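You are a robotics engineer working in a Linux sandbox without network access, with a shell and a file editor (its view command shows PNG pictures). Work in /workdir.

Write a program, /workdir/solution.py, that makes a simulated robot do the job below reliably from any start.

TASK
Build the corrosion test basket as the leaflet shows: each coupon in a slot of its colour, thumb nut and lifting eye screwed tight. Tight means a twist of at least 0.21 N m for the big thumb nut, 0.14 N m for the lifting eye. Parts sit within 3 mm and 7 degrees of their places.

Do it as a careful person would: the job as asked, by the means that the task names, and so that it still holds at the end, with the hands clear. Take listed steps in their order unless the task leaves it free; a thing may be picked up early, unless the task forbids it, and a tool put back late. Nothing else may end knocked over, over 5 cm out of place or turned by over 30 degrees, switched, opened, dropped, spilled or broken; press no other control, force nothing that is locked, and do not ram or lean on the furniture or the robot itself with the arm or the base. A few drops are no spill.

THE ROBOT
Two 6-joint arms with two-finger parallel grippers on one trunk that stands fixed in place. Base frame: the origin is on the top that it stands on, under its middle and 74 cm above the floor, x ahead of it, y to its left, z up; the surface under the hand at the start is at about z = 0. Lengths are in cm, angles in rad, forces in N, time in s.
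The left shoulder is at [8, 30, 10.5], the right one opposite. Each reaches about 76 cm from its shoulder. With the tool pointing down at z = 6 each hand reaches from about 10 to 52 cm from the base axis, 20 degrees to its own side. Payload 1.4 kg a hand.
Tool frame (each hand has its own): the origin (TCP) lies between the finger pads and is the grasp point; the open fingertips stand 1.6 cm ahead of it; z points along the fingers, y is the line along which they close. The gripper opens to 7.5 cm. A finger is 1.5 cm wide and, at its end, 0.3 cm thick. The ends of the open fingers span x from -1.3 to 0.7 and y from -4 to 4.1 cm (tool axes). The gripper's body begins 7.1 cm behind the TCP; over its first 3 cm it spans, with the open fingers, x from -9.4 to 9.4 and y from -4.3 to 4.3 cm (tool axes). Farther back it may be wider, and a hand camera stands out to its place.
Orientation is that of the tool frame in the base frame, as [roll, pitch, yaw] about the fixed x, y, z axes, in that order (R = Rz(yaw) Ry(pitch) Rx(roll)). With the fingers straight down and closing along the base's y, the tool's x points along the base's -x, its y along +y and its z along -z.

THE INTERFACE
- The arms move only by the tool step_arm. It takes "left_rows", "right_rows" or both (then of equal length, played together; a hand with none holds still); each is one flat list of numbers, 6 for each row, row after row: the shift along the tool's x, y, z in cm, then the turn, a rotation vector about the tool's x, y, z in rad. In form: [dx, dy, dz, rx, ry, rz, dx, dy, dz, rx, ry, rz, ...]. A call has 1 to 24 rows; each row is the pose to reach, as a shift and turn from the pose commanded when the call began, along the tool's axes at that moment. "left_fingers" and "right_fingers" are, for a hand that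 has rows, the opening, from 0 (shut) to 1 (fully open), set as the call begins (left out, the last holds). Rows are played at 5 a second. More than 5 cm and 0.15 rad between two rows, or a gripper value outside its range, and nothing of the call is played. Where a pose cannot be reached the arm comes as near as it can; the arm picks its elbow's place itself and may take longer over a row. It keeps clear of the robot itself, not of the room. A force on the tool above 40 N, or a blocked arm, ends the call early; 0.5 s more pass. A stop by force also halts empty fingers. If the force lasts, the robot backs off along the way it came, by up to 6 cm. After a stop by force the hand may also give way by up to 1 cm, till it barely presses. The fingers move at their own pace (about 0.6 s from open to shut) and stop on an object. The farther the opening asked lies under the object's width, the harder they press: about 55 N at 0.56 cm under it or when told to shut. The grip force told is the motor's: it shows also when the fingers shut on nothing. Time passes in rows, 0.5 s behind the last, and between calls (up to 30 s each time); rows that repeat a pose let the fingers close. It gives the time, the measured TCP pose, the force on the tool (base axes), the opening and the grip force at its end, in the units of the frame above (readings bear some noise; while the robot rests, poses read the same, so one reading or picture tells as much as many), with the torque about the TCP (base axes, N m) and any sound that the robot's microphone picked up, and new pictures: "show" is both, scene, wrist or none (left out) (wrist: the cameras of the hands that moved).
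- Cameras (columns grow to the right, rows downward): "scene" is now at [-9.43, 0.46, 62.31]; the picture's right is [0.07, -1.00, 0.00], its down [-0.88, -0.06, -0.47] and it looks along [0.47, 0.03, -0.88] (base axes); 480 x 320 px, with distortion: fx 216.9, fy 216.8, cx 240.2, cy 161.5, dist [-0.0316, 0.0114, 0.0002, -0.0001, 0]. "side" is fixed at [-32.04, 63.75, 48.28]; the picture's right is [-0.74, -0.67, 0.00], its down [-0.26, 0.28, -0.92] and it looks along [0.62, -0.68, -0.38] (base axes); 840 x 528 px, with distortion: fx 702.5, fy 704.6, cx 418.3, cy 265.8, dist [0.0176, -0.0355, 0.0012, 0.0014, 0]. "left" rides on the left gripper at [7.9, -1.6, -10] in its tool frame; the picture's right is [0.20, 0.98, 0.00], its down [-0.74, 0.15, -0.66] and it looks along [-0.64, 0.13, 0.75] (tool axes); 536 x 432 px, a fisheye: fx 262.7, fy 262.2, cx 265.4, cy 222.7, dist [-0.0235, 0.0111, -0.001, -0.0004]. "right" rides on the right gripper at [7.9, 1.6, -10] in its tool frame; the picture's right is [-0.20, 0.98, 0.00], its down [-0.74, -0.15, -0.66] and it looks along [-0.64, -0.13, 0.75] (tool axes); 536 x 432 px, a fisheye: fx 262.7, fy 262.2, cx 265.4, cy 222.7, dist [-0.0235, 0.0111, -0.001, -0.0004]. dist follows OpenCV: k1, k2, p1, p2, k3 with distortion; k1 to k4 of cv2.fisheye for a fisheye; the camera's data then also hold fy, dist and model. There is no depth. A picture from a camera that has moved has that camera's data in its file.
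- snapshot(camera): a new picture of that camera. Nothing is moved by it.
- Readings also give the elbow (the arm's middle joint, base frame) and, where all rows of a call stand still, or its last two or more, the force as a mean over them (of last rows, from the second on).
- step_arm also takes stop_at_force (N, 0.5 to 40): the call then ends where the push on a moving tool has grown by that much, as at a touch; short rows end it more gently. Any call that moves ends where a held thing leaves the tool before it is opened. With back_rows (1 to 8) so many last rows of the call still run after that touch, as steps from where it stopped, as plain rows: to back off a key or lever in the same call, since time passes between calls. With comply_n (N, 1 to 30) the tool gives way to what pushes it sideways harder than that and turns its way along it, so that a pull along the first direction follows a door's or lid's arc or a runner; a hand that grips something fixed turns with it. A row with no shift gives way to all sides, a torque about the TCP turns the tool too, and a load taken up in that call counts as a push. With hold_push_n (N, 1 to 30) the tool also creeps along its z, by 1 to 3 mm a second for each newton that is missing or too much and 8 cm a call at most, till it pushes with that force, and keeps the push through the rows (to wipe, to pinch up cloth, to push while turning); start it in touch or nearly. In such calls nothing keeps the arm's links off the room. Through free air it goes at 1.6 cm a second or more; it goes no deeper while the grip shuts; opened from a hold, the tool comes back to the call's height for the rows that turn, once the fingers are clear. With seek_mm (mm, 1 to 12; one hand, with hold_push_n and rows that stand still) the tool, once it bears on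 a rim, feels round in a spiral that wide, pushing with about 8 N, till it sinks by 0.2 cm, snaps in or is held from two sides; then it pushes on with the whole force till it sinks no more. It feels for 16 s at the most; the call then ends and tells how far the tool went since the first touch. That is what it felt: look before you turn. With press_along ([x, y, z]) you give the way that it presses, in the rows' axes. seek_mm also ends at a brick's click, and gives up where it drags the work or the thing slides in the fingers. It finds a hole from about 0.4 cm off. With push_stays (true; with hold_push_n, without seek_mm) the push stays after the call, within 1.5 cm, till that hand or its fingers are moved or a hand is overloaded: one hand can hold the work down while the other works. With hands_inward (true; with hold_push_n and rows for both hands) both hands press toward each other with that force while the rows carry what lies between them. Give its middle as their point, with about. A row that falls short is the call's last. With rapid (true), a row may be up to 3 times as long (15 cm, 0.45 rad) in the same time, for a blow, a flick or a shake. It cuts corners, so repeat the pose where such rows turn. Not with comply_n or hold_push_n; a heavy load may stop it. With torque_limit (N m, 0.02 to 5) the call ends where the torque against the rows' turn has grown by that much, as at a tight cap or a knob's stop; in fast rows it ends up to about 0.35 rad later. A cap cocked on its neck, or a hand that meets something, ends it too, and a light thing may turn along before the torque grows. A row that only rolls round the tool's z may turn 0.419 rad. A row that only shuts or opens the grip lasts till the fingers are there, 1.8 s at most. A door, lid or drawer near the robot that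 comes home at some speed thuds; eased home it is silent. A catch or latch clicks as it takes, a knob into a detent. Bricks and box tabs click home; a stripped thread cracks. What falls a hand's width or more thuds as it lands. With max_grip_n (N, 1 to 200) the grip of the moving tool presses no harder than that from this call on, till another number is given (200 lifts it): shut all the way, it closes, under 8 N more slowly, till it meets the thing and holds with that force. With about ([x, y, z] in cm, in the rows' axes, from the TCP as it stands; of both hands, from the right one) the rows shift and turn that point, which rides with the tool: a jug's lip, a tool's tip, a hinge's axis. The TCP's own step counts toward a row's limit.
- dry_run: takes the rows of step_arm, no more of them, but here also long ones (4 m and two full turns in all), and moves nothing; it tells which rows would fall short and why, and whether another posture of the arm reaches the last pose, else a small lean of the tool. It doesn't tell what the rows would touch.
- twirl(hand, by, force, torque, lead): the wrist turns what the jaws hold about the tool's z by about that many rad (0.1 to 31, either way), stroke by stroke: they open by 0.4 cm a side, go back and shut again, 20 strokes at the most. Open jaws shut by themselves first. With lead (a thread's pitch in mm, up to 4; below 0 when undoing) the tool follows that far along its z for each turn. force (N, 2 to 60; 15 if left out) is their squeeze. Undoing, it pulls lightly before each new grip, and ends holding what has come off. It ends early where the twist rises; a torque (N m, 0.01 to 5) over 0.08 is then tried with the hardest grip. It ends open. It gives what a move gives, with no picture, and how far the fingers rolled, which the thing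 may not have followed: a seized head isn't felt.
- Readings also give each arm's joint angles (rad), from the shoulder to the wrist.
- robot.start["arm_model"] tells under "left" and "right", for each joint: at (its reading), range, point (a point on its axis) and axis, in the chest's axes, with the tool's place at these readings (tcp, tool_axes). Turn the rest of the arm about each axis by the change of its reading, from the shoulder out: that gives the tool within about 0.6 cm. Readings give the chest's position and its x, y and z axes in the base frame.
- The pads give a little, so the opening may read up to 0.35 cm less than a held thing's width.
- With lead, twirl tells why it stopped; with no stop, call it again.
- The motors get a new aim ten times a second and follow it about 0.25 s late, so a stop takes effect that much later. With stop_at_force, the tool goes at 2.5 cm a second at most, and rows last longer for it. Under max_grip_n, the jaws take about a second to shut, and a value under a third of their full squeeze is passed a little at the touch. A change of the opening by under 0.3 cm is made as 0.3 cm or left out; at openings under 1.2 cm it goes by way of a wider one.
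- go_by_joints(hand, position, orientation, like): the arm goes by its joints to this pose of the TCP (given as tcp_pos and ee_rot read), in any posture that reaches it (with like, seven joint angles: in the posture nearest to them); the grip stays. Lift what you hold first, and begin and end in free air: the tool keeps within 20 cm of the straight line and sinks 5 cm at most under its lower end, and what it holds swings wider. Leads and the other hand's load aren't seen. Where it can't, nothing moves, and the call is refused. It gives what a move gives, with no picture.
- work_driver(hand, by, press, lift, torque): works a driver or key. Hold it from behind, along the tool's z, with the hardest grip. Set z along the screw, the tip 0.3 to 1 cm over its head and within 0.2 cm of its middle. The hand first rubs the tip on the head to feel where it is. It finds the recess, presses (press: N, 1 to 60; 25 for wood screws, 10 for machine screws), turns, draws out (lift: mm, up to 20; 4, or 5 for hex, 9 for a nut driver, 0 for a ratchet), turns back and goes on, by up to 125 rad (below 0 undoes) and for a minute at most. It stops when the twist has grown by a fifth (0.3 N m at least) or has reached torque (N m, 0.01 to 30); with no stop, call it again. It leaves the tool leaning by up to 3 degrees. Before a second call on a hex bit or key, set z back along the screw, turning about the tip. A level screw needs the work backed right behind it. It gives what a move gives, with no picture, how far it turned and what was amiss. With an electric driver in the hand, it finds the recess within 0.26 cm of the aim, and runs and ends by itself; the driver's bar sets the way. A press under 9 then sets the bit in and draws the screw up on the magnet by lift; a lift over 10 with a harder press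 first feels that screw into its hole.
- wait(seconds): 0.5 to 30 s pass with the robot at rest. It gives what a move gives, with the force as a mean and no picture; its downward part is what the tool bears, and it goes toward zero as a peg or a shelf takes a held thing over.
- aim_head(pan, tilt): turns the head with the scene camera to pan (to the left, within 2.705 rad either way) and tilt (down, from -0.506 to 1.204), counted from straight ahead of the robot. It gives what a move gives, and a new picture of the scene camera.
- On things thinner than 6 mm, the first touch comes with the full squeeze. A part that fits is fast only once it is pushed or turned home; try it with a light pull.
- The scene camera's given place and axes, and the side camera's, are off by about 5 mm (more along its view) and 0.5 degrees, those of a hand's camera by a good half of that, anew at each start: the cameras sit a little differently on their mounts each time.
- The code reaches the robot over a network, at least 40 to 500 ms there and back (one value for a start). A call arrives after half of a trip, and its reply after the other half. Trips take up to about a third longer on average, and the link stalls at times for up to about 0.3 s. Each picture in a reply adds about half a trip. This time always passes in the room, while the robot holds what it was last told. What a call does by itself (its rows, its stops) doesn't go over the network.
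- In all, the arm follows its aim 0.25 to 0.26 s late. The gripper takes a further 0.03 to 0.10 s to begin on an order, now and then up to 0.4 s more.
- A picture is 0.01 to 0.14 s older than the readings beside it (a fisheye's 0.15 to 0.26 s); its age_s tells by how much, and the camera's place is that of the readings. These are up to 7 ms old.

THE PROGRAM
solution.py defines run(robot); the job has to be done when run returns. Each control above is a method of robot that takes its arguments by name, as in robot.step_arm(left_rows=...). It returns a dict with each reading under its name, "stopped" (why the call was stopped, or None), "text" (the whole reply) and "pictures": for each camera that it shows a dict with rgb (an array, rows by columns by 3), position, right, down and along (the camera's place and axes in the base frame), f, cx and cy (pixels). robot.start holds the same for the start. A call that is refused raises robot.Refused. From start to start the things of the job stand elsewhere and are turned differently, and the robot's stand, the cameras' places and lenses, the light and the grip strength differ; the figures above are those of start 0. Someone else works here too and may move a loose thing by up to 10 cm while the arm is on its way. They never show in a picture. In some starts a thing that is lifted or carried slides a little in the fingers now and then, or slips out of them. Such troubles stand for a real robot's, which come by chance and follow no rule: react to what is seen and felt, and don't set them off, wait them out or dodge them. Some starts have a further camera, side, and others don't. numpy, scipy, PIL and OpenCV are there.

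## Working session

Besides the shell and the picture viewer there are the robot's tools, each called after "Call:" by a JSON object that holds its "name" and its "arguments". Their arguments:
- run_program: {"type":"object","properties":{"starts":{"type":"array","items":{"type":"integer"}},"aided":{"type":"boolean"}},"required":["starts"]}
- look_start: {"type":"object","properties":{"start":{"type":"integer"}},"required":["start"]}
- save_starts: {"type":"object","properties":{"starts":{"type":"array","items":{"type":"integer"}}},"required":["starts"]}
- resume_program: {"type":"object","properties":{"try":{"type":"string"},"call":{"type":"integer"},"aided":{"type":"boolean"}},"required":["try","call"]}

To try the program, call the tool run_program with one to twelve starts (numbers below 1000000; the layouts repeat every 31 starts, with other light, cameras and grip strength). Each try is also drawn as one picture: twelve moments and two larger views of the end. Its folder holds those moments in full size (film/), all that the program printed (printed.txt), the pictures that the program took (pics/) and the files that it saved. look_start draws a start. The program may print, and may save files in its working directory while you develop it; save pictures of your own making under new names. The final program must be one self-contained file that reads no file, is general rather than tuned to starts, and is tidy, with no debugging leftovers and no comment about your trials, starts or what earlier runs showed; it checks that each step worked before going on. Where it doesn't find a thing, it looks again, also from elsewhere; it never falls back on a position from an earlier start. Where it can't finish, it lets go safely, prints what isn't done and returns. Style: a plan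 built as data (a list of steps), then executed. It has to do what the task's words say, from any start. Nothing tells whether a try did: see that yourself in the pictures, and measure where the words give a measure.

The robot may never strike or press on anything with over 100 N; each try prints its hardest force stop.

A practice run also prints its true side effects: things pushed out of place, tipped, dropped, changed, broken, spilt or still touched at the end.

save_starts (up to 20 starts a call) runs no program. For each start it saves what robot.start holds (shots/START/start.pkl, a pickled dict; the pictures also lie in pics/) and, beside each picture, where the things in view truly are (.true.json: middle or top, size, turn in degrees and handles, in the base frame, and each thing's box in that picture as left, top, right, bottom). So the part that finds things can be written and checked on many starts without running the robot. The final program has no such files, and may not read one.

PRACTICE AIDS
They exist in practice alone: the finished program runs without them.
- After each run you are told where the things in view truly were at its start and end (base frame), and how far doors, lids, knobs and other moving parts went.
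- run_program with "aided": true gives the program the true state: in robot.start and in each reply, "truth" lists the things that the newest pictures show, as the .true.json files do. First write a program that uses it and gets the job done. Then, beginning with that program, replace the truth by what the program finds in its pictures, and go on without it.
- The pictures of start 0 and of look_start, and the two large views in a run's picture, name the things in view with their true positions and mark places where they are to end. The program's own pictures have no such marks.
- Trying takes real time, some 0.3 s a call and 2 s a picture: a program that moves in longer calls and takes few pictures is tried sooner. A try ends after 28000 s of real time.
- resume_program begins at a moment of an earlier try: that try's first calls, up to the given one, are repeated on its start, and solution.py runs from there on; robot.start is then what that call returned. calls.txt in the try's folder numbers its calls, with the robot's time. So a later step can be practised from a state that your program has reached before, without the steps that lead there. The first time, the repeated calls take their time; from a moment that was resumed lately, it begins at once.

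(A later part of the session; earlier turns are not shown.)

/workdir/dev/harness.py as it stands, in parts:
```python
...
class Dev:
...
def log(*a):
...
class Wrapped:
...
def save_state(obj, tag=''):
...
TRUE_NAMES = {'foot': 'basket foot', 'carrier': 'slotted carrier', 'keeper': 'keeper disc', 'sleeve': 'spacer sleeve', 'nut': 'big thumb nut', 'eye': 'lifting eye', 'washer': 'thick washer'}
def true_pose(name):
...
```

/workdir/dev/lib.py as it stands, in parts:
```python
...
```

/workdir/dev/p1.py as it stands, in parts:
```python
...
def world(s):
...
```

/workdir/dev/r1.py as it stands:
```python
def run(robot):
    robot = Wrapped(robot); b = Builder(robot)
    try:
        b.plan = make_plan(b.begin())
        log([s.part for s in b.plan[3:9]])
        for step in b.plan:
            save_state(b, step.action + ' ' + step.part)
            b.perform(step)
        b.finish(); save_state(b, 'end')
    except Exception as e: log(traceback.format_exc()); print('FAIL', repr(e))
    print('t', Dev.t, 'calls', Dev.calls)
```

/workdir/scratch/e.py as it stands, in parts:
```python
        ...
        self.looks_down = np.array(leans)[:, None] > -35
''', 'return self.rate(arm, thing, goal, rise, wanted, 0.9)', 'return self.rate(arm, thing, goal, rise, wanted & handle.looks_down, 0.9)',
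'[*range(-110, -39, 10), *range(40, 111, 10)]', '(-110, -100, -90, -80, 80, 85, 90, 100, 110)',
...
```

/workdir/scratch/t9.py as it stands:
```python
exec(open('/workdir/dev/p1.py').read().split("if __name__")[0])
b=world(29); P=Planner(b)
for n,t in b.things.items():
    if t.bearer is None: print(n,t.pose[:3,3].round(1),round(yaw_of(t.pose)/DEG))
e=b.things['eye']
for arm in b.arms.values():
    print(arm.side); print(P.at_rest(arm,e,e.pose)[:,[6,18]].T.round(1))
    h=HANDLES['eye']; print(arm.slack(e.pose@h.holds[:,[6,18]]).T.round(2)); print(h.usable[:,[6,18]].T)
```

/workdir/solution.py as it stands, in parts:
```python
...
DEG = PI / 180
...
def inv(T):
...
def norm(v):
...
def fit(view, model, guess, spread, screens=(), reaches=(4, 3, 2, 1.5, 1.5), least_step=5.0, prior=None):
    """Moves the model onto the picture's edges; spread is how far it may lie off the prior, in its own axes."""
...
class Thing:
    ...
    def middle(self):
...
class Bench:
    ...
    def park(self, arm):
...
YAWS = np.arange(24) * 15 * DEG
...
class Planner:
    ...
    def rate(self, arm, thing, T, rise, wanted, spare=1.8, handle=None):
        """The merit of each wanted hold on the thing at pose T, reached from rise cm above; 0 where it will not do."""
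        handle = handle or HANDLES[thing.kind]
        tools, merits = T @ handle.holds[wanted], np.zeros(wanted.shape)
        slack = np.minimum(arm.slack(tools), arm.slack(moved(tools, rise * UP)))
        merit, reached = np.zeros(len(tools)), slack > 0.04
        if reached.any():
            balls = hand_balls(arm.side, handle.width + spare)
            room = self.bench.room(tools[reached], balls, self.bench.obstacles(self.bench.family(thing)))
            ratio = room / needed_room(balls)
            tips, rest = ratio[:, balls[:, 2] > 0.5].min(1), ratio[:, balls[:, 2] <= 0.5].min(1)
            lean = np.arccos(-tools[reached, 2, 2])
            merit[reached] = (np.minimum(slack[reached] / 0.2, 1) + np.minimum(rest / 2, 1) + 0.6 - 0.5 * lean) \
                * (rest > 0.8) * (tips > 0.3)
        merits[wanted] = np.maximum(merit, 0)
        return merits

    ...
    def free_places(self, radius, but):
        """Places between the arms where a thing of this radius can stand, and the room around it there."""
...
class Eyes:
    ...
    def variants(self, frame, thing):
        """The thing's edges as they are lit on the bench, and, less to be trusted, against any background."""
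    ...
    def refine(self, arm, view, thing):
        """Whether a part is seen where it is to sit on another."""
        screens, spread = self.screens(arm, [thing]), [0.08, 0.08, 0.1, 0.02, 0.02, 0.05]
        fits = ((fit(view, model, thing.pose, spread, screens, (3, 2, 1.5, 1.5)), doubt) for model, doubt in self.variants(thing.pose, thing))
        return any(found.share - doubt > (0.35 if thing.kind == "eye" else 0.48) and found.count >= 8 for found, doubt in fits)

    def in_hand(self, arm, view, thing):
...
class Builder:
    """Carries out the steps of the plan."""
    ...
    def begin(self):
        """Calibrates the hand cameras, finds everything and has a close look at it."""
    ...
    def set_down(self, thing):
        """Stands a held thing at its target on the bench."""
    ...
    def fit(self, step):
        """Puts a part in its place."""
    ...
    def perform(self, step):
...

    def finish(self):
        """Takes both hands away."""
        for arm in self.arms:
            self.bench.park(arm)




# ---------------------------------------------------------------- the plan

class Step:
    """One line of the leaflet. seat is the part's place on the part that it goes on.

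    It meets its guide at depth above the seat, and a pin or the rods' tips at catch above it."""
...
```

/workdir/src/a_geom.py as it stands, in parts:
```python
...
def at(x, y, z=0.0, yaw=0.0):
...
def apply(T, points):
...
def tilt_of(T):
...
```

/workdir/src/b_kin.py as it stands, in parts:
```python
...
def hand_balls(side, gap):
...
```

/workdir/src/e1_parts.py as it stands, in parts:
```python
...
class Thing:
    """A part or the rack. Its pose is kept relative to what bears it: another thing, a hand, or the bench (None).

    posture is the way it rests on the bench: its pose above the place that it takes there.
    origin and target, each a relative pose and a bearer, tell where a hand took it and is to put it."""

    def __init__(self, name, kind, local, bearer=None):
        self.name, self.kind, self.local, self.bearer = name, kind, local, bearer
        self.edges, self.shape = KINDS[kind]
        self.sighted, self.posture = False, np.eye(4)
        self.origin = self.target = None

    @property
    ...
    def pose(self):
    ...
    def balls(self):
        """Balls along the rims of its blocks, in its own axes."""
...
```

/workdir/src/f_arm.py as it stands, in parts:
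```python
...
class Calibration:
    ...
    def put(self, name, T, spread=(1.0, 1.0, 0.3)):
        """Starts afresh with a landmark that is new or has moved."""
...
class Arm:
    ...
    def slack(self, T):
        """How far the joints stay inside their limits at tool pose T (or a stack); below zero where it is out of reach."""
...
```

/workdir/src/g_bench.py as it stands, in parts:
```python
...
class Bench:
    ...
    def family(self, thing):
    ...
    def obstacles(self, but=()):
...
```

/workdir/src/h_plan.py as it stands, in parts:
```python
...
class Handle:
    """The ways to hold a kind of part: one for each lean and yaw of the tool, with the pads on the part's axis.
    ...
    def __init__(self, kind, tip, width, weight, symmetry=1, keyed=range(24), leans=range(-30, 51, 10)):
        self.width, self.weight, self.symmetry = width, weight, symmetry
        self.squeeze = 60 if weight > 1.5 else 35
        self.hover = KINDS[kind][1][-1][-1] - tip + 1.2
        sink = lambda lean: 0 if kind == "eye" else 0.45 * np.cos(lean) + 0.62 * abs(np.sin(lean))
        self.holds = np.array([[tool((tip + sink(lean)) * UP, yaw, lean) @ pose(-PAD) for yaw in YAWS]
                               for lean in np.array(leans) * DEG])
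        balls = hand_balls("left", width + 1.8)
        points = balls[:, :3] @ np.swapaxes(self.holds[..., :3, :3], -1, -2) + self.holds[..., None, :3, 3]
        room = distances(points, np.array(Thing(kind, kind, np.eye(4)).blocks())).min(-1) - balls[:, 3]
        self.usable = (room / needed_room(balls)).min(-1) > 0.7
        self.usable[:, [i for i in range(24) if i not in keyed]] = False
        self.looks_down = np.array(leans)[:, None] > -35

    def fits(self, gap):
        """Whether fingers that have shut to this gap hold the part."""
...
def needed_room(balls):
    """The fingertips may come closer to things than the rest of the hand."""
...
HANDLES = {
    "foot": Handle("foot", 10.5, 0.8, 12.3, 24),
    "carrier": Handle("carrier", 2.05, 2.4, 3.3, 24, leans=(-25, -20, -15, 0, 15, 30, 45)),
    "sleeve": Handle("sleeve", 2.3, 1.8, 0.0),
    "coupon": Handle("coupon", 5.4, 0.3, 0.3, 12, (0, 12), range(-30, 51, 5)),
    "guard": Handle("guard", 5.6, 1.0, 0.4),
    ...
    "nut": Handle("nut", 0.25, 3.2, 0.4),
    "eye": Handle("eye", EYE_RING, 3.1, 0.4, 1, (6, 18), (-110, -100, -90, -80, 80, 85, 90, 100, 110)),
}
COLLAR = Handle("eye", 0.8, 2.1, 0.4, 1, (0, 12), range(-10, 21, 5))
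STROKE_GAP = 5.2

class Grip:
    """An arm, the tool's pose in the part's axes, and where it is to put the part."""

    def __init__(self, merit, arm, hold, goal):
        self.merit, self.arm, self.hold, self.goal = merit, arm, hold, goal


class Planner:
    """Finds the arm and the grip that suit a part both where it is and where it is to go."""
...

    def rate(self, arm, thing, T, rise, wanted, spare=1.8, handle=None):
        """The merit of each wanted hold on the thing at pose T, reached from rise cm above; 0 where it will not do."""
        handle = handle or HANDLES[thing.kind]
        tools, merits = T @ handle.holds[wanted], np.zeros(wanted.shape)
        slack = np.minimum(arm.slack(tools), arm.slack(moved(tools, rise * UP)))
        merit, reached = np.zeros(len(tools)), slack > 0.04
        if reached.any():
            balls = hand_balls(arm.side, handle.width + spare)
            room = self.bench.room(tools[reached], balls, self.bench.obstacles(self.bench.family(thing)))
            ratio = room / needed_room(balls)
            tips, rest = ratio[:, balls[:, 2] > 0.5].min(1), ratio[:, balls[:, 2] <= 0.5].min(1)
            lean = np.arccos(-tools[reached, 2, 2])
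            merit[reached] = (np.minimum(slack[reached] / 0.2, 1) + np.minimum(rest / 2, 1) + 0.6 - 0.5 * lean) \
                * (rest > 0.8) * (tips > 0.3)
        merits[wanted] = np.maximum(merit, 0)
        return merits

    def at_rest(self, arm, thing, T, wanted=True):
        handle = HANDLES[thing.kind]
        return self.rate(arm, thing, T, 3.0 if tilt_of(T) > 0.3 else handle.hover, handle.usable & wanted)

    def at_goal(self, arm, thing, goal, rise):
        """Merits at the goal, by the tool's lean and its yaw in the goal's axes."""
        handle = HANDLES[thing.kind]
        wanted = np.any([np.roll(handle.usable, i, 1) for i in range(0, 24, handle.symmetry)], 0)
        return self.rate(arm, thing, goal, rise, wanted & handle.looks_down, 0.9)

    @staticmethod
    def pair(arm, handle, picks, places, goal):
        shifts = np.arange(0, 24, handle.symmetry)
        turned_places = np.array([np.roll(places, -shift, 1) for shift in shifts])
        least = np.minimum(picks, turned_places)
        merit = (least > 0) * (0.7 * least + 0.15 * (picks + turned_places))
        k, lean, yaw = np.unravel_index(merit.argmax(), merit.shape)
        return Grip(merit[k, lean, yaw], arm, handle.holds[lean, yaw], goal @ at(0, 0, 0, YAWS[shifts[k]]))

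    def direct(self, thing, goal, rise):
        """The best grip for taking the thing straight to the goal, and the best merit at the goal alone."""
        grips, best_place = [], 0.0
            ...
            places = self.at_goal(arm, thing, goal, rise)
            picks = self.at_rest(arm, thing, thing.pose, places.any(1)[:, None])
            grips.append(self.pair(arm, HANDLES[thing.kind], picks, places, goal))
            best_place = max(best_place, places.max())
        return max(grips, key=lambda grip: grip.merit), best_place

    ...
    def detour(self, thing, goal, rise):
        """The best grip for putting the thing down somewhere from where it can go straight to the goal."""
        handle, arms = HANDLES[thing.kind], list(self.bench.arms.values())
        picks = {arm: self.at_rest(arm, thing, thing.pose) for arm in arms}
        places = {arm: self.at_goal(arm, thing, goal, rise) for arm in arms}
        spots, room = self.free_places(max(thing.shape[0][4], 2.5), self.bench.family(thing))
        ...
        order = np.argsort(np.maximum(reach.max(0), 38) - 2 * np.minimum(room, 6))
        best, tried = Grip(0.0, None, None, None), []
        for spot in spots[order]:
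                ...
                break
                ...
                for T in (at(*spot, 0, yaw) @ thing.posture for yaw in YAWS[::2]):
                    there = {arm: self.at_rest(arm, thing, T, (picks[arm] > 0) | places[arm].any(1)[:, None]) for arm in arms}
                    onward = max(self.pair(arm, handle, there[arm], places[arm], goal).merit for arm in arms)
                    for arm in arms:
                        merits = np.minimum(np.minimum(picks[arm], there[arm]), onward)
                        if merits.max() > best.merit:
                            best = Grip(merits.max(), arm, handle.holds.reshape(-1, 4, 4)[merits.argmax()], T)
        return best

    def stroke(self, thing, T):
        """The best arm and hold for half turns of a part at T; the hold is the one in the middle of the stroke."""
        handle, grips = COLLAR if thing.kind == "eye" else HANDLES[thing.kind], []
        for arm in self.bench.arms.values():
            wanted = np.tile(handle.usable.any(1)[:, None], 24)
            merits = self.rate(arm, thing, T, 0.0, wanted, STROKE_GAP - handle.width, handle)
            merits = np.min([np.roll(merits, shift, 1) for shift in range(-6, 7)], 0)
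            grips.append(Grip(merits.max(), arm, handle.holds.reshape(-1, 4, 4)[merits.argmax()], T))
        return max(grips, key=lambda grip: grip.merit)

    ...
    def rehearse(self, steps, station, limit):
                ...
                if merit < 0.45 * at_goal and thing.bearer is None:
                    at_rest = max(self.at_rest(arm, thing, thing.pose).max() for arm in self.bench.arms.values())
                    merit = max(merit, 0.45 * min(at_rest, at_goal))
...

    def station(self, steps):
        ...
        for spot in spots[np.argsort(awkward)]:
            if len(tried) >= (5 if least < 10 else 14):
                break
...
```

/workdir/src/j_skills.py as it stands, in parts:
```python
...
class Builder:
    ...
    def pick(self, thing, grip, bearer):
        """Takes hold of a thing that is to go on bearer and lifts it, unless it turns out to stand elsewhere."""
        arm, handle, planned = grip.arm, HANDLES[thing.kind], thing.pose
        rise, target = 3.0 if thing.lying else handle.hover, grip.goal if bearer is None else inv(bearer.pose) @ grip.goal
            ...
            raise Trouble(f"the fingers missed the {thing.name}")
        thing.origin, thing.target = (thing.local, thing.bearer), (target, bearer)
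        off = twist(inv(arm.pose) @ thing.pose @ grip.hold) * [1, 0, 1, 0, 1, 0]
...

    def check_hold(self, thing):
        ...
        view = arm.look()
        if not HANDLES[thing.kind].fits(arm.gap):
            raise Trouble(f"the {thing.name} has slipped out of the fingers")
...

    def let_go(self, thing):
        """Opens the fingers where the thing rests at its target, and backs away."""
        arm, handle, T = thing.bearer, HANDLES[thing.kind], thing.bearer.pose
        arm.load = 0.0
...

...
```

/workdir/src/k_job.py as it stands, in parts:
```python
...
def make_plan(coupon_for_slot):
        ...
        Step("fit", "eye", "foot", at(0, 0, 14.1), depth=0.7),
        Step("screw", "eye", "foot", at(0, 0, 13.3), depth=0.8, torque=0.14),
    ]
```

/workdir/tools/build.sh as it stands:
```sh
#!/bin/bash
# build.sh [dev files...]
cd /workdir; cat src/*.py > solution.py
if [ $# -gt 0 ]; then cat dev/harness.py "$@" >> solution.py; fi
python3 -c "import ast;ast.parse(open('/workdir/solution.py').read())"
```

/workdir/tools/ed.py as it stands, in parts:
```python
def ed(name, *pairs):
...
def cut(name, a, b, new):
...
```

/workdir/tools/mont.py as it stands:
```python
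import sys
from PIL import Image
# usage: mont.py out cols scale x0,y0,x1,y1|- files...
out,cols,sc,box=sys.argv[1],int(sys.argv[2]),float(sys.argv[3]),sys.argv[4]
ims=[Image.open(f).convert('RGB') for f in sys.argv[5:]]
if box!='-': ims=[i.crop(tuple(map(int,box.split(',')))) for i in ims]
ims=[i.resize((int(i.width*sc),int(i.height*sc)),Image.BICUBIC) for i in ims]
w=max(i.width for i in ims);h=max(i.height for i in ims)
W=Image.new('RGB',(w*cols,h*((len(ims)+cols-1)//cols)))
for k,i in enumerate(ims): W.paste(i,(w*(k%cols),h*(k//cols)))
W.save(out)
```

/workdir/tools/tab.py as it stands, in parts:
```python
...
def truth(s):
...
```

View /workdir/shots/29/pics/000_scene.png

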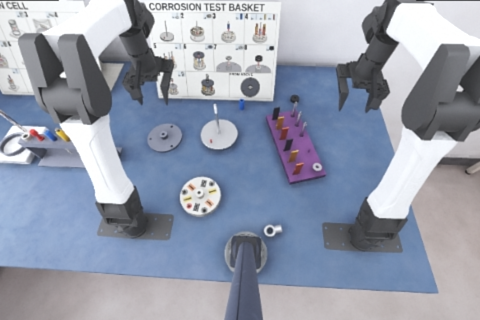

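```bash
cd /workdir && cat tools/ed.py && PYTHONPATH=tools python3 - <<'E'
from ed import *
ed('h_', '(-110, -100, -90, -80, 80, 85, 90, 100, 110))', '(*range(-130, -79, 10), 80, 85, *range(90, 141, 10)))')
E
python3 scratch/t9.py | tail -16; python3 dev/p1.py 29 | cut -c200-
```

```text
def ed(name, *pairs):
    import glob
    p = glob.glob(f'/workdir/src/{name}*.py')[0] if '/' not in name else name; s = open(p).read()
    for a, b in zip(pairs[::2], pairs[1::2]):
        assert s.count(a) == 1, (name, s.count(a), a)
        s = s.replace(a, b)
    open(p, 'w').write(s)
def cut(name, a, b, new):
    import glob
    p = glob.glob(f'/workdir/src/{name}*.py')[0] if '/' not in name else name; s = open(p).read()
    i = s.index(a); j = s.index(b, i + 1) if b else len(s)
    open(p, 'w').write(s[:i] + new + s[j:])
nut [ 54.1 -15.4   0. ] -30
eye [ 7.  -8.9  1.4] -168
left
[[0. 0. 0. 0. 0. 0. 0. 0. 0. 0. 0. 0. 0. 0.]
 [0. 0. 0. 0. 0. 0. 0. 0. 0. 0. 0. 0. 0. 0.]]
[[-0.25  0.06  0.31  0.56  0.8   0.82 -1.59 -1.62 -1.67 -1.83 -1.72 -1.62 -1.52 -1.42]
 [-1.66 -1.76 -1.86 -1.97 -2.07 -2.17 -0.82 -0.82 -0.83 -0.85 -0.87 -0.9  -0.92 -0.95]]
[[ True  True  True  True  True  True  True  True  True  True  True  True  True  True]
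 [ True  True  True  True  True  True  True  True  True  True  True  True  True  True]]
right
[[0. 0. 0. 0. 0. 0. 0. 0. 0. 0. 0. 0. 0. 0.]
 [0. 0. 0. 0. 0. 0. 0. 0. 0. 0. 0. 0. 0. 0.]]
[[-0.69 -0.73 -0.78 -0.82 -0.86 -0.9  -1.77 -1.77 -1.77 -1.77 -1.78 -1.78 -1.79 -1.8 ]
 [-2.18 -2.16 -2.14 -2.12 -2.11 -2.11  0.27  0.35  0.43  0.6   0.76  0.62  0.46  0.3 ]]
[[ True  True  True  True  True  True  True  True  True  True  True  True  True  True]
 [ True  True  True  True  True  True  True  True  True  True  True  True  True  True]]
5(10) nu:r2.4(20) scr:r2.4(0) ey:- scr:r2.1(0)
```

```bash
cd /workdir && cat >> scratch/t9.py <<'E'
arm=b.arms['right']; balls=hand_balls('right',h.width+1.8)
for i in range(6,14):
    T=e.pose@h.holds[i,18]
    room=b.room(T[None],balls,b.obstacles(b.family(e)))[0]; ratio=room/needed_room(balls)
    k=np.argsort(ratio)[:3]
    print(i,T[:3,3],T[:3,2],[(balls[j].round(1).tolist(),room[j].round(2),apply(T,balls[j,:3]).round(1).tolist()) for j in k])
E
python3 scratch/t9.py | tail -8; python3 tools/mont.py scratch/a.png 1 6 200,200,320,290 shots/29/pics/000_scene.png
```

```text
6 [ 6.26 -5.55  1.72] [ 0.08 -0.38 -0.92] [([-4.5, 3.8, -5.6, 1.3], np.float64(-4.47), [1.2, -0.1, 5.1]), ([-4.8, 3.4, -3.7, 0.8], np.float64(-3.42), [1.8, -0.5, 3.3]), ([-3.4, 3.1, -2.3, 0.6], np.float64(-2.69), [2.4, -2.2, 2.5])]
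7 [ 6.27 -5.63  1.76] [ 0.06 -0.3  -0.95] [([-4.5, 3.8, -5.6, 1.3], np.float64(-4.28), [1.3, -0.5, 5.7]), ([-4.8, 3.4, -3.7, 0.8], np.float64(-3.29), [1.8, -0.7, 3.8]), ([-3.4, 3.1, -2.3, 0.6], np.float64(-2.55), [2.5, -2.4, 2.9])]
8 [ 6.29 -5.72  1.79] [ 0.05 -0.22 -0.97] [([-4.5, 3.8, -5.6, 1.3], np.float64(-3.98), [1.4, -1.0, 6.2]), ([-5.4, 3.8, -8.3, 1.2], np.float64(-4.46), [1.1, 0.5, 8.7]), ([-4.8, 3.4, -3.7, 0.8], np.float64(-3.11), [1.9, -1.0, 4.3])]
9 [ 6.33 -5.91  1.82] [ 0.01 -0.05 -1.  ] [([-6.4, 3.4, -5.5, 0.9], np.float64(-3.63), [1.7, -0.1, 7.0]), ([-4.5, 3.8, -5.6, 1.3], np.float64(-3.11), [1.6, -2.0, 7.2]), ([-4.8, 3.4, -3.7, 0.8], np.float64(-2.59), [2.0, -1.7, 5.3])]
10 [ 6.37 -6.1   1.83] [-0.03  0.12 -0.99] [([-8.0, 3.4, -5.5, 0.9], np.float64(-3.68), [1.6, 0.3, 8.3]), ([-6.4, 3.4, -5.5, 0.9], np.float64(-3.02), [1.9, -1.2, 8.1]), ([-9.6, 3.4, -5.5, 0.9], np.float64(-3.05), [1.3, 1.9, 8.5])]
11 [ 6.41 -6.28  1.79] [-0.06  0.29 -0.96] [([-8.0, 3.4, -5.5, 0.9], np.float64(-3.14), [1.9, -1.1, 9.4]), ([-9.6, 3.4, -5.5, 0.9], np.float64(-3.04), [1.6, 0.4, 9.9]), ([-6.4, 3.4, -5.5, 0.9], np.float64(-1.92), [2.2, -2.6, 8.9])]
12 [ 6.45 -6.46  1.73] [-0.09  0.44 -0.89] [([-8.0, 3.4, -5.5, 0.9], np.float64(-1.87), [2.2, -2.6, 10.3]), ([-9.6, 3.4, -5.5, 0.9], np.float64(-1.91), [1.9, -1.2, 11.0]), ([-6.4, 3.4, -5.5, 0.9], np.float64(-0.56), [2.5, -4.0, 9.5])]
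13 [ 6.48 -6.62  1.64] [-0.13  0.59 -0.8 ] [([-9.6, 3.4, -5.5, 0.9], np.float64(-1.09), [2.3, -3.1, 11.8]), ([-8.0, 3.4, -5.5, 0.9], np.float64(-0.29), [2.6, -4.3, 10.8]), ([0.5, 2.6, 1.4, 0.2], np.float64(0.02), [3.9, -6.7, 0.2])]
```

View /workdir/scratch/a.png

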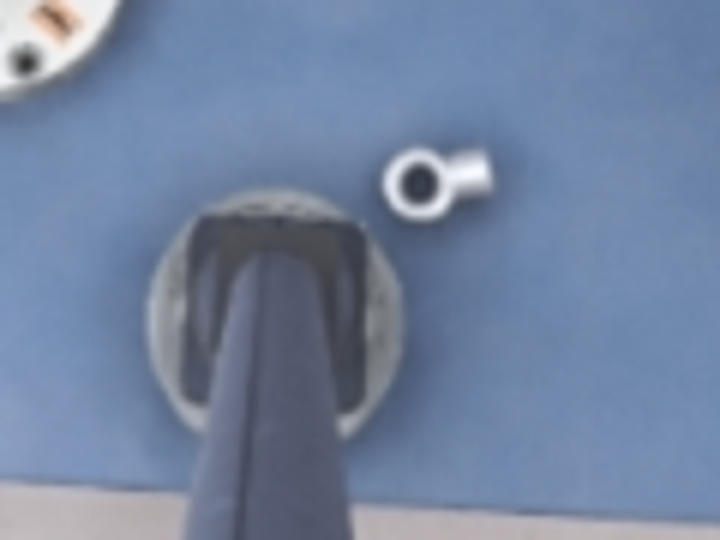

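```bash
cd /workdir && PYTHONPATH=tools python3 - <<'E'
from ed import *
ed('h_', '(*range(-130, -79, 10), 80, 85, *range(90, 141, 10)))', '(80, 85, 90, 100, 110))',
 '''COLLAR = Handle("eye", 0.8, 2.1, 0.4, 1, (0, 12), range(-10, 21, 5))
''', '''# The eye is moved about on the bench, and screwed, by its collar.
MOVING_HANDLES = {**HANDLES, "eye": Handle("eye", 0.9, 2.1, 0.4, 1, (6, 18), (*range(-140, -59, 10), *range(60, 151, 10)))}
TURNING_HANDLES = {**HANDLES, "eye": Handle("eye", 0.8, 2.1, 0.4, 1, (0, 12), range(-10, 21, 5))}
''',
 '''        self.looks_down = np.array(leans)[:, None] > -35
''', '',
 'wanted & handle.looks_down, 0.9)', 'wanted, 0.9)',
 '''    """An arm, the tool's pose in the part's axes, and where it is to put the part."""

    def __init__(self, merit, arm, hold, goal):
        self.merit, self.arm, self.hold, self.goal = merit, arm, hold, goal
''', '''    """An arm, a handle, one of its holds (the tool's pose in the part's axes), and where the part is to be put."""

    def __init__(self, merit, arm=None, handle=None, hold=None, goal=None):
        self.merit, self.arm, self.handle, self.hold, self.goal = merit, arm, handle, hold, goal
''',
 '''    def rate(self, arm, thing, T, rise, wanted, spare=1.8, handle=None):''', '''    def rate(self, arm, thing, handle, T, rise, wanted, spare):''',
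 '''        handle = handle or HANDLES[thing.kind]
        tools''', '''        tools''',
 '''    def at_rest(self, arm, thing, T, wanted=True):
        handle = HANDLES[thing.kind]
        return self.rate(arm, thing, T, 3.0 if tilt_of(T) > 0.3 else handle.hover, handle.usable & wanted)
''', '''    def at_rest(self, arm, thing, T, wanted=True, handles=HANDLES):
        handle = handles[thing.kind]
        return self.rate(arm, thing, handle, T, 3.0 if tilt_of(T) > 0.3 else handle.hover, handle.usable & wanted, 1.8)
''',
 'self.rate(arm, thing, goal, rise, wanted, 0.9)', 'self.rate(arm, thing, handle, goal, rise, wanted, 0.9)',
 'Grip(merit[k, lean, yaw], arm, handle.holds', 'Grip(merit[k, lean, yaw], arm, handle, handle.holds',
 '''        handle, arms = HANDLES[thing.kind], list(self.bench.arms.values())
        picks = {arm: self.at_rest(arm, thing, thing.pose) for arm in arms}
''', '''        handle, arms = MOVING_HANDLES[thing.kind], list(self.bench.arms.values())
        picks = {arm: self.at_rest(arm, thing, thing.pose, True, MOVING_HANDLES) for arm in arms}
''', 'Grip(0.0, None, None, None)', 'Grip(0.0)',
 '''                    there = {arm: self.at_rest(arm, thing, T, (picks[arm] > 0) | places[arm].any(1)[:, None]) for arm in arms}
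                    onward = max(self.pair(arm, handle, there[arm], places[arm], goal).merit for arm in arms)
                    for arm in arms:
                        merits = np.minimum(np.minimum(picks[arm], there[arm]), onward)
                        if merits.max() > best.merit:
                            best = Grip(merits.max(), arm, handle.holds.reshape(-1, 4, 4)[merits.argmax()], T)
''', '''                    onward = max(self.pair(arm, thing, T, places[arm], goal).merit for arm in arms)
                    for arm in arms if onward > best.merit else ():
                        there = self.at_rest(arm, thing, T, picks[arm] > 0, MOVING_HANDLES)
                        merits = np.minimum(np.minimum(picks[arm], there), onward)
                        if merits.max() > best.merit:
                            best = Grip(merits.max(), arm, handle, handle.holds.reshape(-1, 4, 4)[merits.argmax()], T)
''',
 '''    @staticmethod
    def pair(arm, handle, picks, places, goal):
        shifts''', '''    def pair(self, arm, thing, T, places, goal):
        """The arm's best grip on the thing at pose T, given the merits of its holds at the goal."""
        handle, picks = HANDLES[thing.kind], self.at_rest(arm, thing, T, places.any(1)[:, None])
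        shifts''',
 '''            picks = self.at_rest(arm, thing, thing.pose, places.any(1)[:, None])
            grips.append(self.pair(arm, HANDLES[thing.kind], picks, places, goal))
''', '''            grips.append(self.pair(arm, thing, thing.pose, places, goal))
''',
 'COLLAR if thing.kind == "eye" else HANDLES[thing.kind], []', 'TURNING_HANDLES[thing.kind], []',
 'self.rate(arm, thing, T, 0.0, wanted, STROKE_GAP - handle.width, handle)', 'self.rate(arm, thing, handle, T, 0.0, wanted, STROKE_GAP - handle.width)',
 'grips.append(Grip(merits.max(), arm, handle.holds', 'grips.append(Grip(merits.max(), arm, handle, handle.holds',
 '''max(self.at_rest(arm, thing, thing.pose).max() for arm in self.bench.arms.values())''',
 '''max(self.at_rest(arm, thing, thing.pose, True, MOVING_HANDLES).max()
                                  for arm in self.bench.arms.values())''')
ed('e1', '''        self.origin = self.target = None
''', '''        self.origin = self.target = self.handle = None
''', '''    origin and target, each a relative pose and a bearer, tell where a hand took it and is to put it."""''',
'''    origin and target, each a relative pose and a bearer, tell where a hand took it and is to put it; handle tells how."""''')
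ed('j_', 'arm, handle, planned = grip.arm, HANDLES[thing.kind], thing.pose', 'arm, handle, planned = grip.arm, grip.handle, thing.pose',
 'thing.origin, thing.target = (thing.local, thing.bearer), (target, bearer)', 'thing.origin, thing.target, thing.handle = (thing.local, thing.bearer), (target, bearer), handle',
 'if not HANDLES[thing.kind].fits(arm.gap):', 'if not thing.handle.fits(arm.gap):',
 'arm, handle, T = thing.bearer, HANDLES[thing.kind], thing.bearer.pose', 'arm, handle, T = thing.bearer, thing.handle, thing.bearer.pose',
 '''        handle = HANDLES[thing.kind]
        if not thing.held:''', '''        handle = thing.handle if thing.held else HANDLES[thing.kind]
        if not thing.held:''')
ed('k_', 'at(0, 0, 13.3), depth=0.8', 'at(0, 0, 13.6), depth=0.5')
E
(python3 dev/p1.py 29 0 1 2 3 4 5 6 7 8 9 > scratch/p1a.txt &  python3 dev/p1.py 10 11 12 44 14 15 16 17 18 19 > scratch/p1b.txt & python3 dev/p1.py 20 21 22 23 24 25 26 27 28 30 > scratch/p1c.txt; wait); nproc; cat scratch/p1[abc].txt | sed -E 's/ca:.*nu:/ nu:/'
```

```text
2
29 t9 cost 51.1 [36.6 10.3] -> [16.5 -4.5] l2.4(20)   nu:r2.4(20) scr:r2.4(0) ey:- scr:r2.0(0)
0 t4 cost 2.1 [16.5  8.7] -> [18.  -1.5] l2.4(20)   nu:r2.4(20) scr:r2.2(10) ey:r1.7(90) scr:r2.0(5)
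1 t3 cost 2.5 [21.1 18.2] -> [30.  6.] l2.4(20)   nu:r2.4(20) scr:l2.1(10) ey:l2.0(80) scr:l1.8(5)
2 t3 cost 1.6 [43.4  4. ] -> [18.   1.5] l2.3(30)   nu:l2.4(-20) scr:l2.2(10) ey:l1.9(85) scr:l2.0(5)
3 t4 cost 3.4 [25.1 -2. ]   nu:r2.4(20) scr:r2.1(10) ey:viar1.9(3)l1.9(80) scr:r1.8(5)
4 t4 cost 2.6 [22.8 -2.5]   nu:r2.4(20) scr:r2.1(10) ey:vial2.0(33)l2.0(80) scr:r1.9(5)
5 t4 cost 3.8 [22.   9.7]   nu:l2.4(10) scr:l2.4(0) ey:vial1.9(7)r1.9(80) scr:l2.1(0)
6 t4 cost 1.2 [11.6 11.1] -> [16.5  7.5] l2.4(20)   nu:l2.4(20) scr:l2.4(0) ey:r2.0(80) scr:l2.1(0)
7 t3 cost 3.9 [25.  2.]   nu:l2.2(10) scr:l2.0(10) ey:vial1.9(43)r1.9(80) scr:l1.8(5)
8 t2 cost 4.3 [25.6 16.1]   nu:l2.4(20) scr:l2.4(0) ey:vial2.0(-13)r2.0(80) scr:l2.1(0)
9 t3 cost 4.1 [33.9  2. ] -> [18.  -1.5] l2.4(20)   nu:r2.4(20) scr:r2.2(0) ey:vial1.9(-7)l1.9(85) scr:r2.0(5)
10 t2 cost 0.6 [28.6 21. ]   nu:l2.4(20) scr:l2.4(0) ey:r1.9(80) scr:l2.1(0)
11 t6 cost 2.7 [36.6  0. ] -> [31.5 15. ] l2.1(-30)   nu:l2.4(20) scr:l2.3(0) ey:r1.9(90) scr:l2.0(5)
12 t3 cost 0.6 [22.6 -7.3]   nu:r2.4(-20) scr:r2.3(0) ey:r2.0(80) scr:r2.0(5)
44 t4 cost 1.0 [22.7 -3.2]   nu:l2.4(20) scr:r2.1(0) ey:r1.9(85) scr:r1.9(5)
14 t4 cost 2.1 [31.   3.2] -> [25.5  6. ] l2.4(20)   nu:r2.2(-20) scr:l2.2(0) ey:r1.9(90) scr:l1.9(5)
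15 t4 cost 4.0 [20.   8.5] -> [15.  6.] l2.4(20)   nu:r2.2(-20) scr:l2.4(0) ey:vial1.9(23)r1.9(90) scr:l2.1(0)
16 t3 cost 4.0 [ 19.4 -10.4] -> [18. -3.] l2.4(20)   nu:r2.3(-20) scr:r2.3(0) ey:viar2.0(-7)r2.0(80) scr:r2.0(5)
17 t2 cost 0.3 [15.2  7.3]   nu:l2.4(20) scr:l2.4(0) ey:r2.0(80) scr:l2.1(0)
18 t2 cost 0.7 [14.4  4.9]   nu:l2.4(10) scr:l2.4(0) ey:r2.0(80) scr:l2.0(0)
19 t3 cost 2.4 [39.8 26.1] -> [34.5 15. ] l2.4(20)   nu:l2.4(-20) scr:l2.1(10) ey:r2.0(80) scr:l1.9(5)
20 t3 cost 1.7 [36.7 15.1] -> [27.  13.5] l2.4(20)   nu:l2.3(-20) scr:l2.4(0) ey:r1.9(90) scr:l2.0(0)
21 t3 cost 3.9 [25.5  1.8]   nu:l2.4(20) scr:l2.0(10) ey:vial1.9(7)l1.9(80) scr:l1.8(5)
22 t3 cost 4.1 [13.1 11.7] -> [18.   4.5] l2.4(20)   nu:r2.4(-20) scr:l2.3(0) ey:viar2.0(7)l2.0(80) scr:l2.0(5)
23 t4 cost 4.1 [21.8 14.6] -> [24.  10.5] l2.4(20)   nu:l2.4(20) scr:l2.4(0) ey:viar1.9(33)r1.9(90) scr:l2.0(0)
24 t4 cost 3.5 [17.5 10.8]   nu:l2.4(20) scr:l2.4(0) ey:vial1.9(-3)r1.9(90) scr:l2.0(0)
25 t4 cost 2.0 [17.1 11. ] -> [16.5  0. ] l2.4(20)   nu:l2.4(20) scr:r2.2(10) ey:l1.8(90) scr:r1.9(5)
26 t4 cost 2.0 [22.5 20.1] -> [16.5 10.5] l2.4(20)   nu:r2.4(20) scr:l2.4(0) ey:r2.0(80) scr:l2.0(0)
27 t4 cost 2.0 [23. 14.] -> [25.5  9. ] l2.4(20)   nu:l2.4(20) scr:l2.3(0) ey:l1.7(90) scr:l2.0(5)
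28 t3 cost 1.1 [27.8  6.6]   nu:l2.4(-20) scr:l2.1(10) ey:r2.0(80) scr:l1.9(5)
30 t3 cost 4.5 [37.6  9.8] -> [15. -3.] r2.3(40)   nu:r2.4(20) scr:r2.3(0) ey:vial2.0(33)l2.0(80) scr:r2.0(0)
```

```bash
cd /workdir && cat > scratch/t9.py <<'E'
exec(open('/workdir/dev/p1.py').read().split("if __name__")[0])
b=world(29); P=Planner(b); e=b.things['eye']; h=MOVING_HANDLES['eye']
for side,col,rows in (('right',18,range(13,19)),('left',6,range(3,9))):
  arm=b.arms[side]; balls=hand_balls(side,h.width+1.8)
  for i in rows:
    T=e.pose@h.holds[i,col]
    room=b.room(T[None],balls,b.obstacles(b.family(e)))[0]; ratio=room/needed_room(balls)
    k=np.argsort(ratio)[:2]
    print(side,i,h.usable[i,col],round(arm.slack(T),2),T[:3,2],[(balls[j].round(1).tolist(),float(room[j].round(2)),float(ratio[j].round(2)),apply(T,balls[j,:3]).round(1).tolist()) for j in k])
E
python3 scratch/t9.py; python3 tools/mont.py scratch/a.png 1 2.5 480,200,760,480 start0/pics/000_side.png
```

```text
right 13 True 0.59 [ 0.01 -0.05 -1.  ] [([-8.0, 2.8, -5.5, 0.9], -3.0, -3.43, [2.3, -0.4, 7.4]), ([-9.6, 2.8, -5.5, 0.9], -3.07, -3.19, [1.9, 1.1, 7.3])]
right 14 True 0.71 [-0.03  0.12 -0.99] [([-9.6, 2.8, -5.5, 0.9], -3.13, -3.25, [2.2, -0.1, 8.9]), ([-8.0, 2.8, -5.5, 0.9], -2.32, -2.66, [2.5, -1.6, 8.7])]
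right 15 True 0.56 [-0.06  0.29 -0.96] [([-9.6, 2.8, -5.5, 0.9], -2.4, -2.5, [2.5, -1.5, 10.3]), ([-8.0, 2.8, -5.5, 0.9], -1.2, -1.37, [2.8, -3.0, 9.9])]
right 16 True 0.42 [-0.09  0.44 -0.89] [([-9.6, 2.8, -5.5, 0.9], -1.06, -1.1, [2.8, -3.2, 11.5]), ([-8.0, 2.8, -5.5, 0.9], 0.22, 0.25, [3.1, -4.6, 10.7])]
right 17 True 0.27 [-0.13  0.59 -0.8 ] [([-9.6, 2.8, -5.5, 0.9], 0.66, 0.69, [3.2, -5.0, 12.3]), ([8.6, 1.8, -10.9, 1.9], 1.2, 1.04, [8.0, -22.1, 5.6])]
right 18 True 0.12 [-0.15  0.72 -0.68] [([8.6, 1.8, -10.9, 1.9], 0.7, 0.61, [8.1, -22.7, 3.1]), ([-4.4, 0.0, -22.0, 4.5], 2.18, 1.23, [9.7, -21.6, 20.2])]
left 3 True 0.23 [-0.03  0.12 -0.99] [([8.6, -1.8, -10.9, 1.9], -0.24, -0.2, [3.6, -1.5, 14.2]), ([5.5, -1.3, -11.7, 0.7], 2.7, 2.46, [4.8, -4.5, 14.6])]
left 4 True 0.5 [ 0.01 -0.05 -1.  ] [([8.6, -1.8, -10.9, 1.9], -1.16, -1.0, [3.2, 0.6, 12.7]), ([5.5, -1.3, -11.7, 0.7], 1.11, 1.01, [4.3, -2.3, 13.7])]
left 5 True 0.75 [ 0.05 -0.22 -0.97] [([8.6, -1.8, -10.9, 1.9], -2.64, -2.28, [2.8, 2.4, 11.0]), ([5.5, -1.3, -11.7, 0.7], -0.21, -0.19, [3.8, -0.3, 12.5])]
left 6 True 0.83 [ 0.08 -0.38 -0.92] [([8.6, -1.8, -10.9, 1.9], -1.71, -1.47, [2.5, 3.9, 8.9]), ([5.5, -1.3, -11.7, 0.7], -1.32, -1.2, [3.5, 1.5, 10.9])]
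left 7 True 0.82 [ 0.11 -0.53 -0.84] [([-0.4, -3.8, -8.3, 1.2], -0.97, -1.16, [2.1, -4.2, 9.3]), ([4.0, -1.1, -11.9, 0.7], -1.06, -0.98, [3.6, 1.9, 10.0])]
left 8 True 0.66 [ 0.14 -0.67 -0.73] [([-0.4, -3.8, -8.3, 1.2], -2.25, -2.71, [1.8, -2.9, 8.4]), ([-0.4, -1.9, -8.3, 1.2], -1.22, -1.54, [3.7, -2.5, 8.4])]
```

```bash
cd /workdir && PYTHONPATH=tools python3 - <<'E'
from ed import *
ed('h_', '*range(60, 151, 10)))}', '*range(60, 131, 10), 140, 145))}',
'''            merit[reached] = (np.minimum(slack[reached] / 0.2, 1) + np.minimum(rest / 2, 1) + 0.6 - 0.5 * lean) \\
                * (rest > 0.8) * (tips > 0.3)
''', '''            ease = np.minimum(slack[reached] / 0.2, 1) + np.minimum(rest / 2, 1) + 0.6 - 0.5 * lean
            merit[reached] = np.maximum(ease, 0) * np.clip((rest - 0.4) / 0.5, 0, 1) ** 2 * (tips > 0.3)
''', 'merits[wanted] = np.maximum(merit, 0)', 'merits[wanted] = merit')
ed('i_', '''        fits = ((fit(view, model, thing.pose, spread, screens, (3, 2, 1.5, 1.5)), doubt) for model, doubt in self.variants(thing.pose, thing))
        return any(found.share - doubt > (0.35 if thing.kind == "eye" else 0.48) and found.count >= 8 for found, doubt in fits)
''', '''        yaws, least = (np.array([0, 15, -15, 30, 45]) * DEG, 0.35) if thing.kind == "eye" else ((0.0,), 0.48)
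        for yaw in yaws:
            for model, doubt in self.variants(thing.pose, thing):
                found = fit(view, model, thing.pose @ at(0, 0, 0, yaw), spread, screens, (3, 2, 1.5, 1.5))
                if found.share - doubt > least and found.count >= 8:
                    return True
        return False
''')
cut('j_', '    def finish(self):', None, '''    def finish(self):
        """Puts down whatever is still held, and takes both hands away."""
        for thing in [thing for thing in self.things.values() if thing.held]:
            spots, room = self.planner.free_places(max(thing.shape[0][4], 2.5), [thing])
            for spot in spots[np.argsort(np.linalg.norm(spots - thing.middle[:2], axis=1) - np.minimum(room, 4))][::8]:
                for yaw in YAWS[::2]:
                    goal = at(*spot, 0, yaw) @ thing.posture
                    if thing.held and thing.bearer.slack(goal @ inv(thing.local)) > 0.15:
                        thing.target = goal, None
                        self.set_down(thing)
        for arm in self.arms:
            self.bench.park(arm)
''')
E
cat >> src/k_job.py <<'E'


def run(robot):
    builder = Builder(robot)
    to_do = make_plan([f"coupon {i + 1}" for i in range(6)])
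    try:
        builder.plan = make_plan(builder.begin())
        to_do = list(builder.plan)
        while to_do:
            builder.perform(to_do[0])
            del to_do[0]
        print("The basket is built, with the thumb nut and the lifting eye tight.")
    except (Trouble, robot.Refused) as trouble:
        print(f"Stopped: {trouble}. Not done: " + ", ".join(f"{step.action} {step.part}" for step in to_do) + ".")
    try:
        builder.finish()
    except (Trouble, robot.Refused) as trouble:
        print(f"The hands are not clear: {trouble}.")
E
python3 dev/p1.py 29 7 11; tools/build.sh dev/trace.py dev/r1.py; cp solution.py scratch/old_solution_025.py
```

```text
29 t2 cost 6.2 [36.6 10.3] -> [19.5 -1.5] l2.4(20)  ca:l2.1(-25) sl:r2.2(30) co:r2.3(35) co:r2.6(0) co:r2.6(5) co:r2.6(5) co:r2.6(0) co:r2.3(35) gu:r2.6(0) gu:r2.6(0) gu:r2.4(20) ke:l2.4(20) wa:r2.4(10) nu:r2.4(20) scr:r2.1(0) ey:viar0.9(42)l2.0(80) scr:r1.9(5)
7 t3 cost 3.9 [25.  2.]  ca:l2.1(-25) sl:l2.3(30) co:r2.6(0) co:r2.3(35) co:r2.4(-5) co:r2.5(10) co:r2.5(10) co:r2.2(15) gu:r2.6(0) gu:r2.5(10) gu:r2.5(10) ke:l2.4(20) wa:l2.4(20) nu:l2.2(10) scr:l2.0(10) ey:vial1.9(43)r1.9(80) scr:l1.8(5)
11 t3 cost 8.5 [36.6  0. ] -> [33.  10.5] l2.3(40)  ca:l2.4(-25) sl:l2.3(-30) co:r2.3(35) co:r2.3(35) co:l0.5(45) co:r1.4(25) co:l2.2(45) co:r2.3(40) gu:r2.3(40) gu:l2.2(50) gu:r2.4(-20) ke:l2.4(20) wa:l2.3(30) nu:l2.4(20) scr:l2.1(10) ey:r1.9(90) scr:l1.9(5)
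```

```bash
cd /workdir && PYTHONPATH=tools python3 - <<'E'
from ed import *
ed('h_', '(5 if least < 10 else 14)', '(5 if least < 5.5 else 14)')
E
cat > dev/r1.py <<'E'
def evaluate(robot):
    robot.snapshot(camera='scene')
    if not Dev.truth: return 'no truth'
    F = true_pose('foot'); out = []
    def rel(t): return apply(inv(F), [*t['centre'][:2], t['foot_top_z'][0]])
    for n, z in (('carrier', 1.5), ('sleeve', 5.1), ('keeper', 9.1), ('washer', 11.5), ('nut', 12.0), ('eye', 13.6)):
        t = Dev.truth[TRUE_NAMES[n]][0]; d = rel(t) - [0, 0, z]
        if norm(d) > .2 or t['tilt'] > 3: out.append(f"{n} off {d} tilt {t['tilt']}")
    for n in ('copper coupon', 'brass coupon', 'steel coupon', 'guard rod'):
        for t in Dev.truth[n]:
            p = rel(t); a = np.arctan2(p[1], p[0]) / DEG % 360
            if abs(norm(p[:2]) - (4.6 if n[0] == 'g' else 3.6)) > .3 or abs(p[2] - 1.9) > .15 or t['tilt'] > 5: out.append(f"{n} at {p} tilt {t['tilt']}")
            log(n, p, round(a), t['tilt'])
    return '; '.join(out) or 'ALL IN PLACE'
def run(robot):
    robot = Wrapped(robot); b = Builder(robot)
    try:
        b.plan = make_plan(b.begin())
        log([s.part for s in b.plan[3:9]])
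        for step in b.plan:
            save_state(b, step.action + ' ' + step.part)
            b.perform(step)
        b.finish(); save_state(b, 'end')
        e = evaluate(robot); log('EVAL', e); print(e)
    except Exception as e: log(traceback.format_exc()); print('FAIL', repr(e))
    print('t', Dev.t, 'calls', Dev.calls)
E
python3 dev/p1.py 11 | cut -c1-150; tools/build.sh dev/trace.py dev/r1.py; df -h /workdir | tail -1; du -sh runs/020_start3
```

```text
11 t4 cost 2.7 [36.6  0. ] -> [31.5 15. ] l2.1(-30)  ca:l2.3(-25) sl:l2.3(-30) co:l2.2(15) co:l1.9(20) co:l2.3(35) co:l2.3(40) co:r2.3(35) co:r2.3(35)
/dev/vda        252G  2.2G   79G   3% /
65M	runs/020_start3
```

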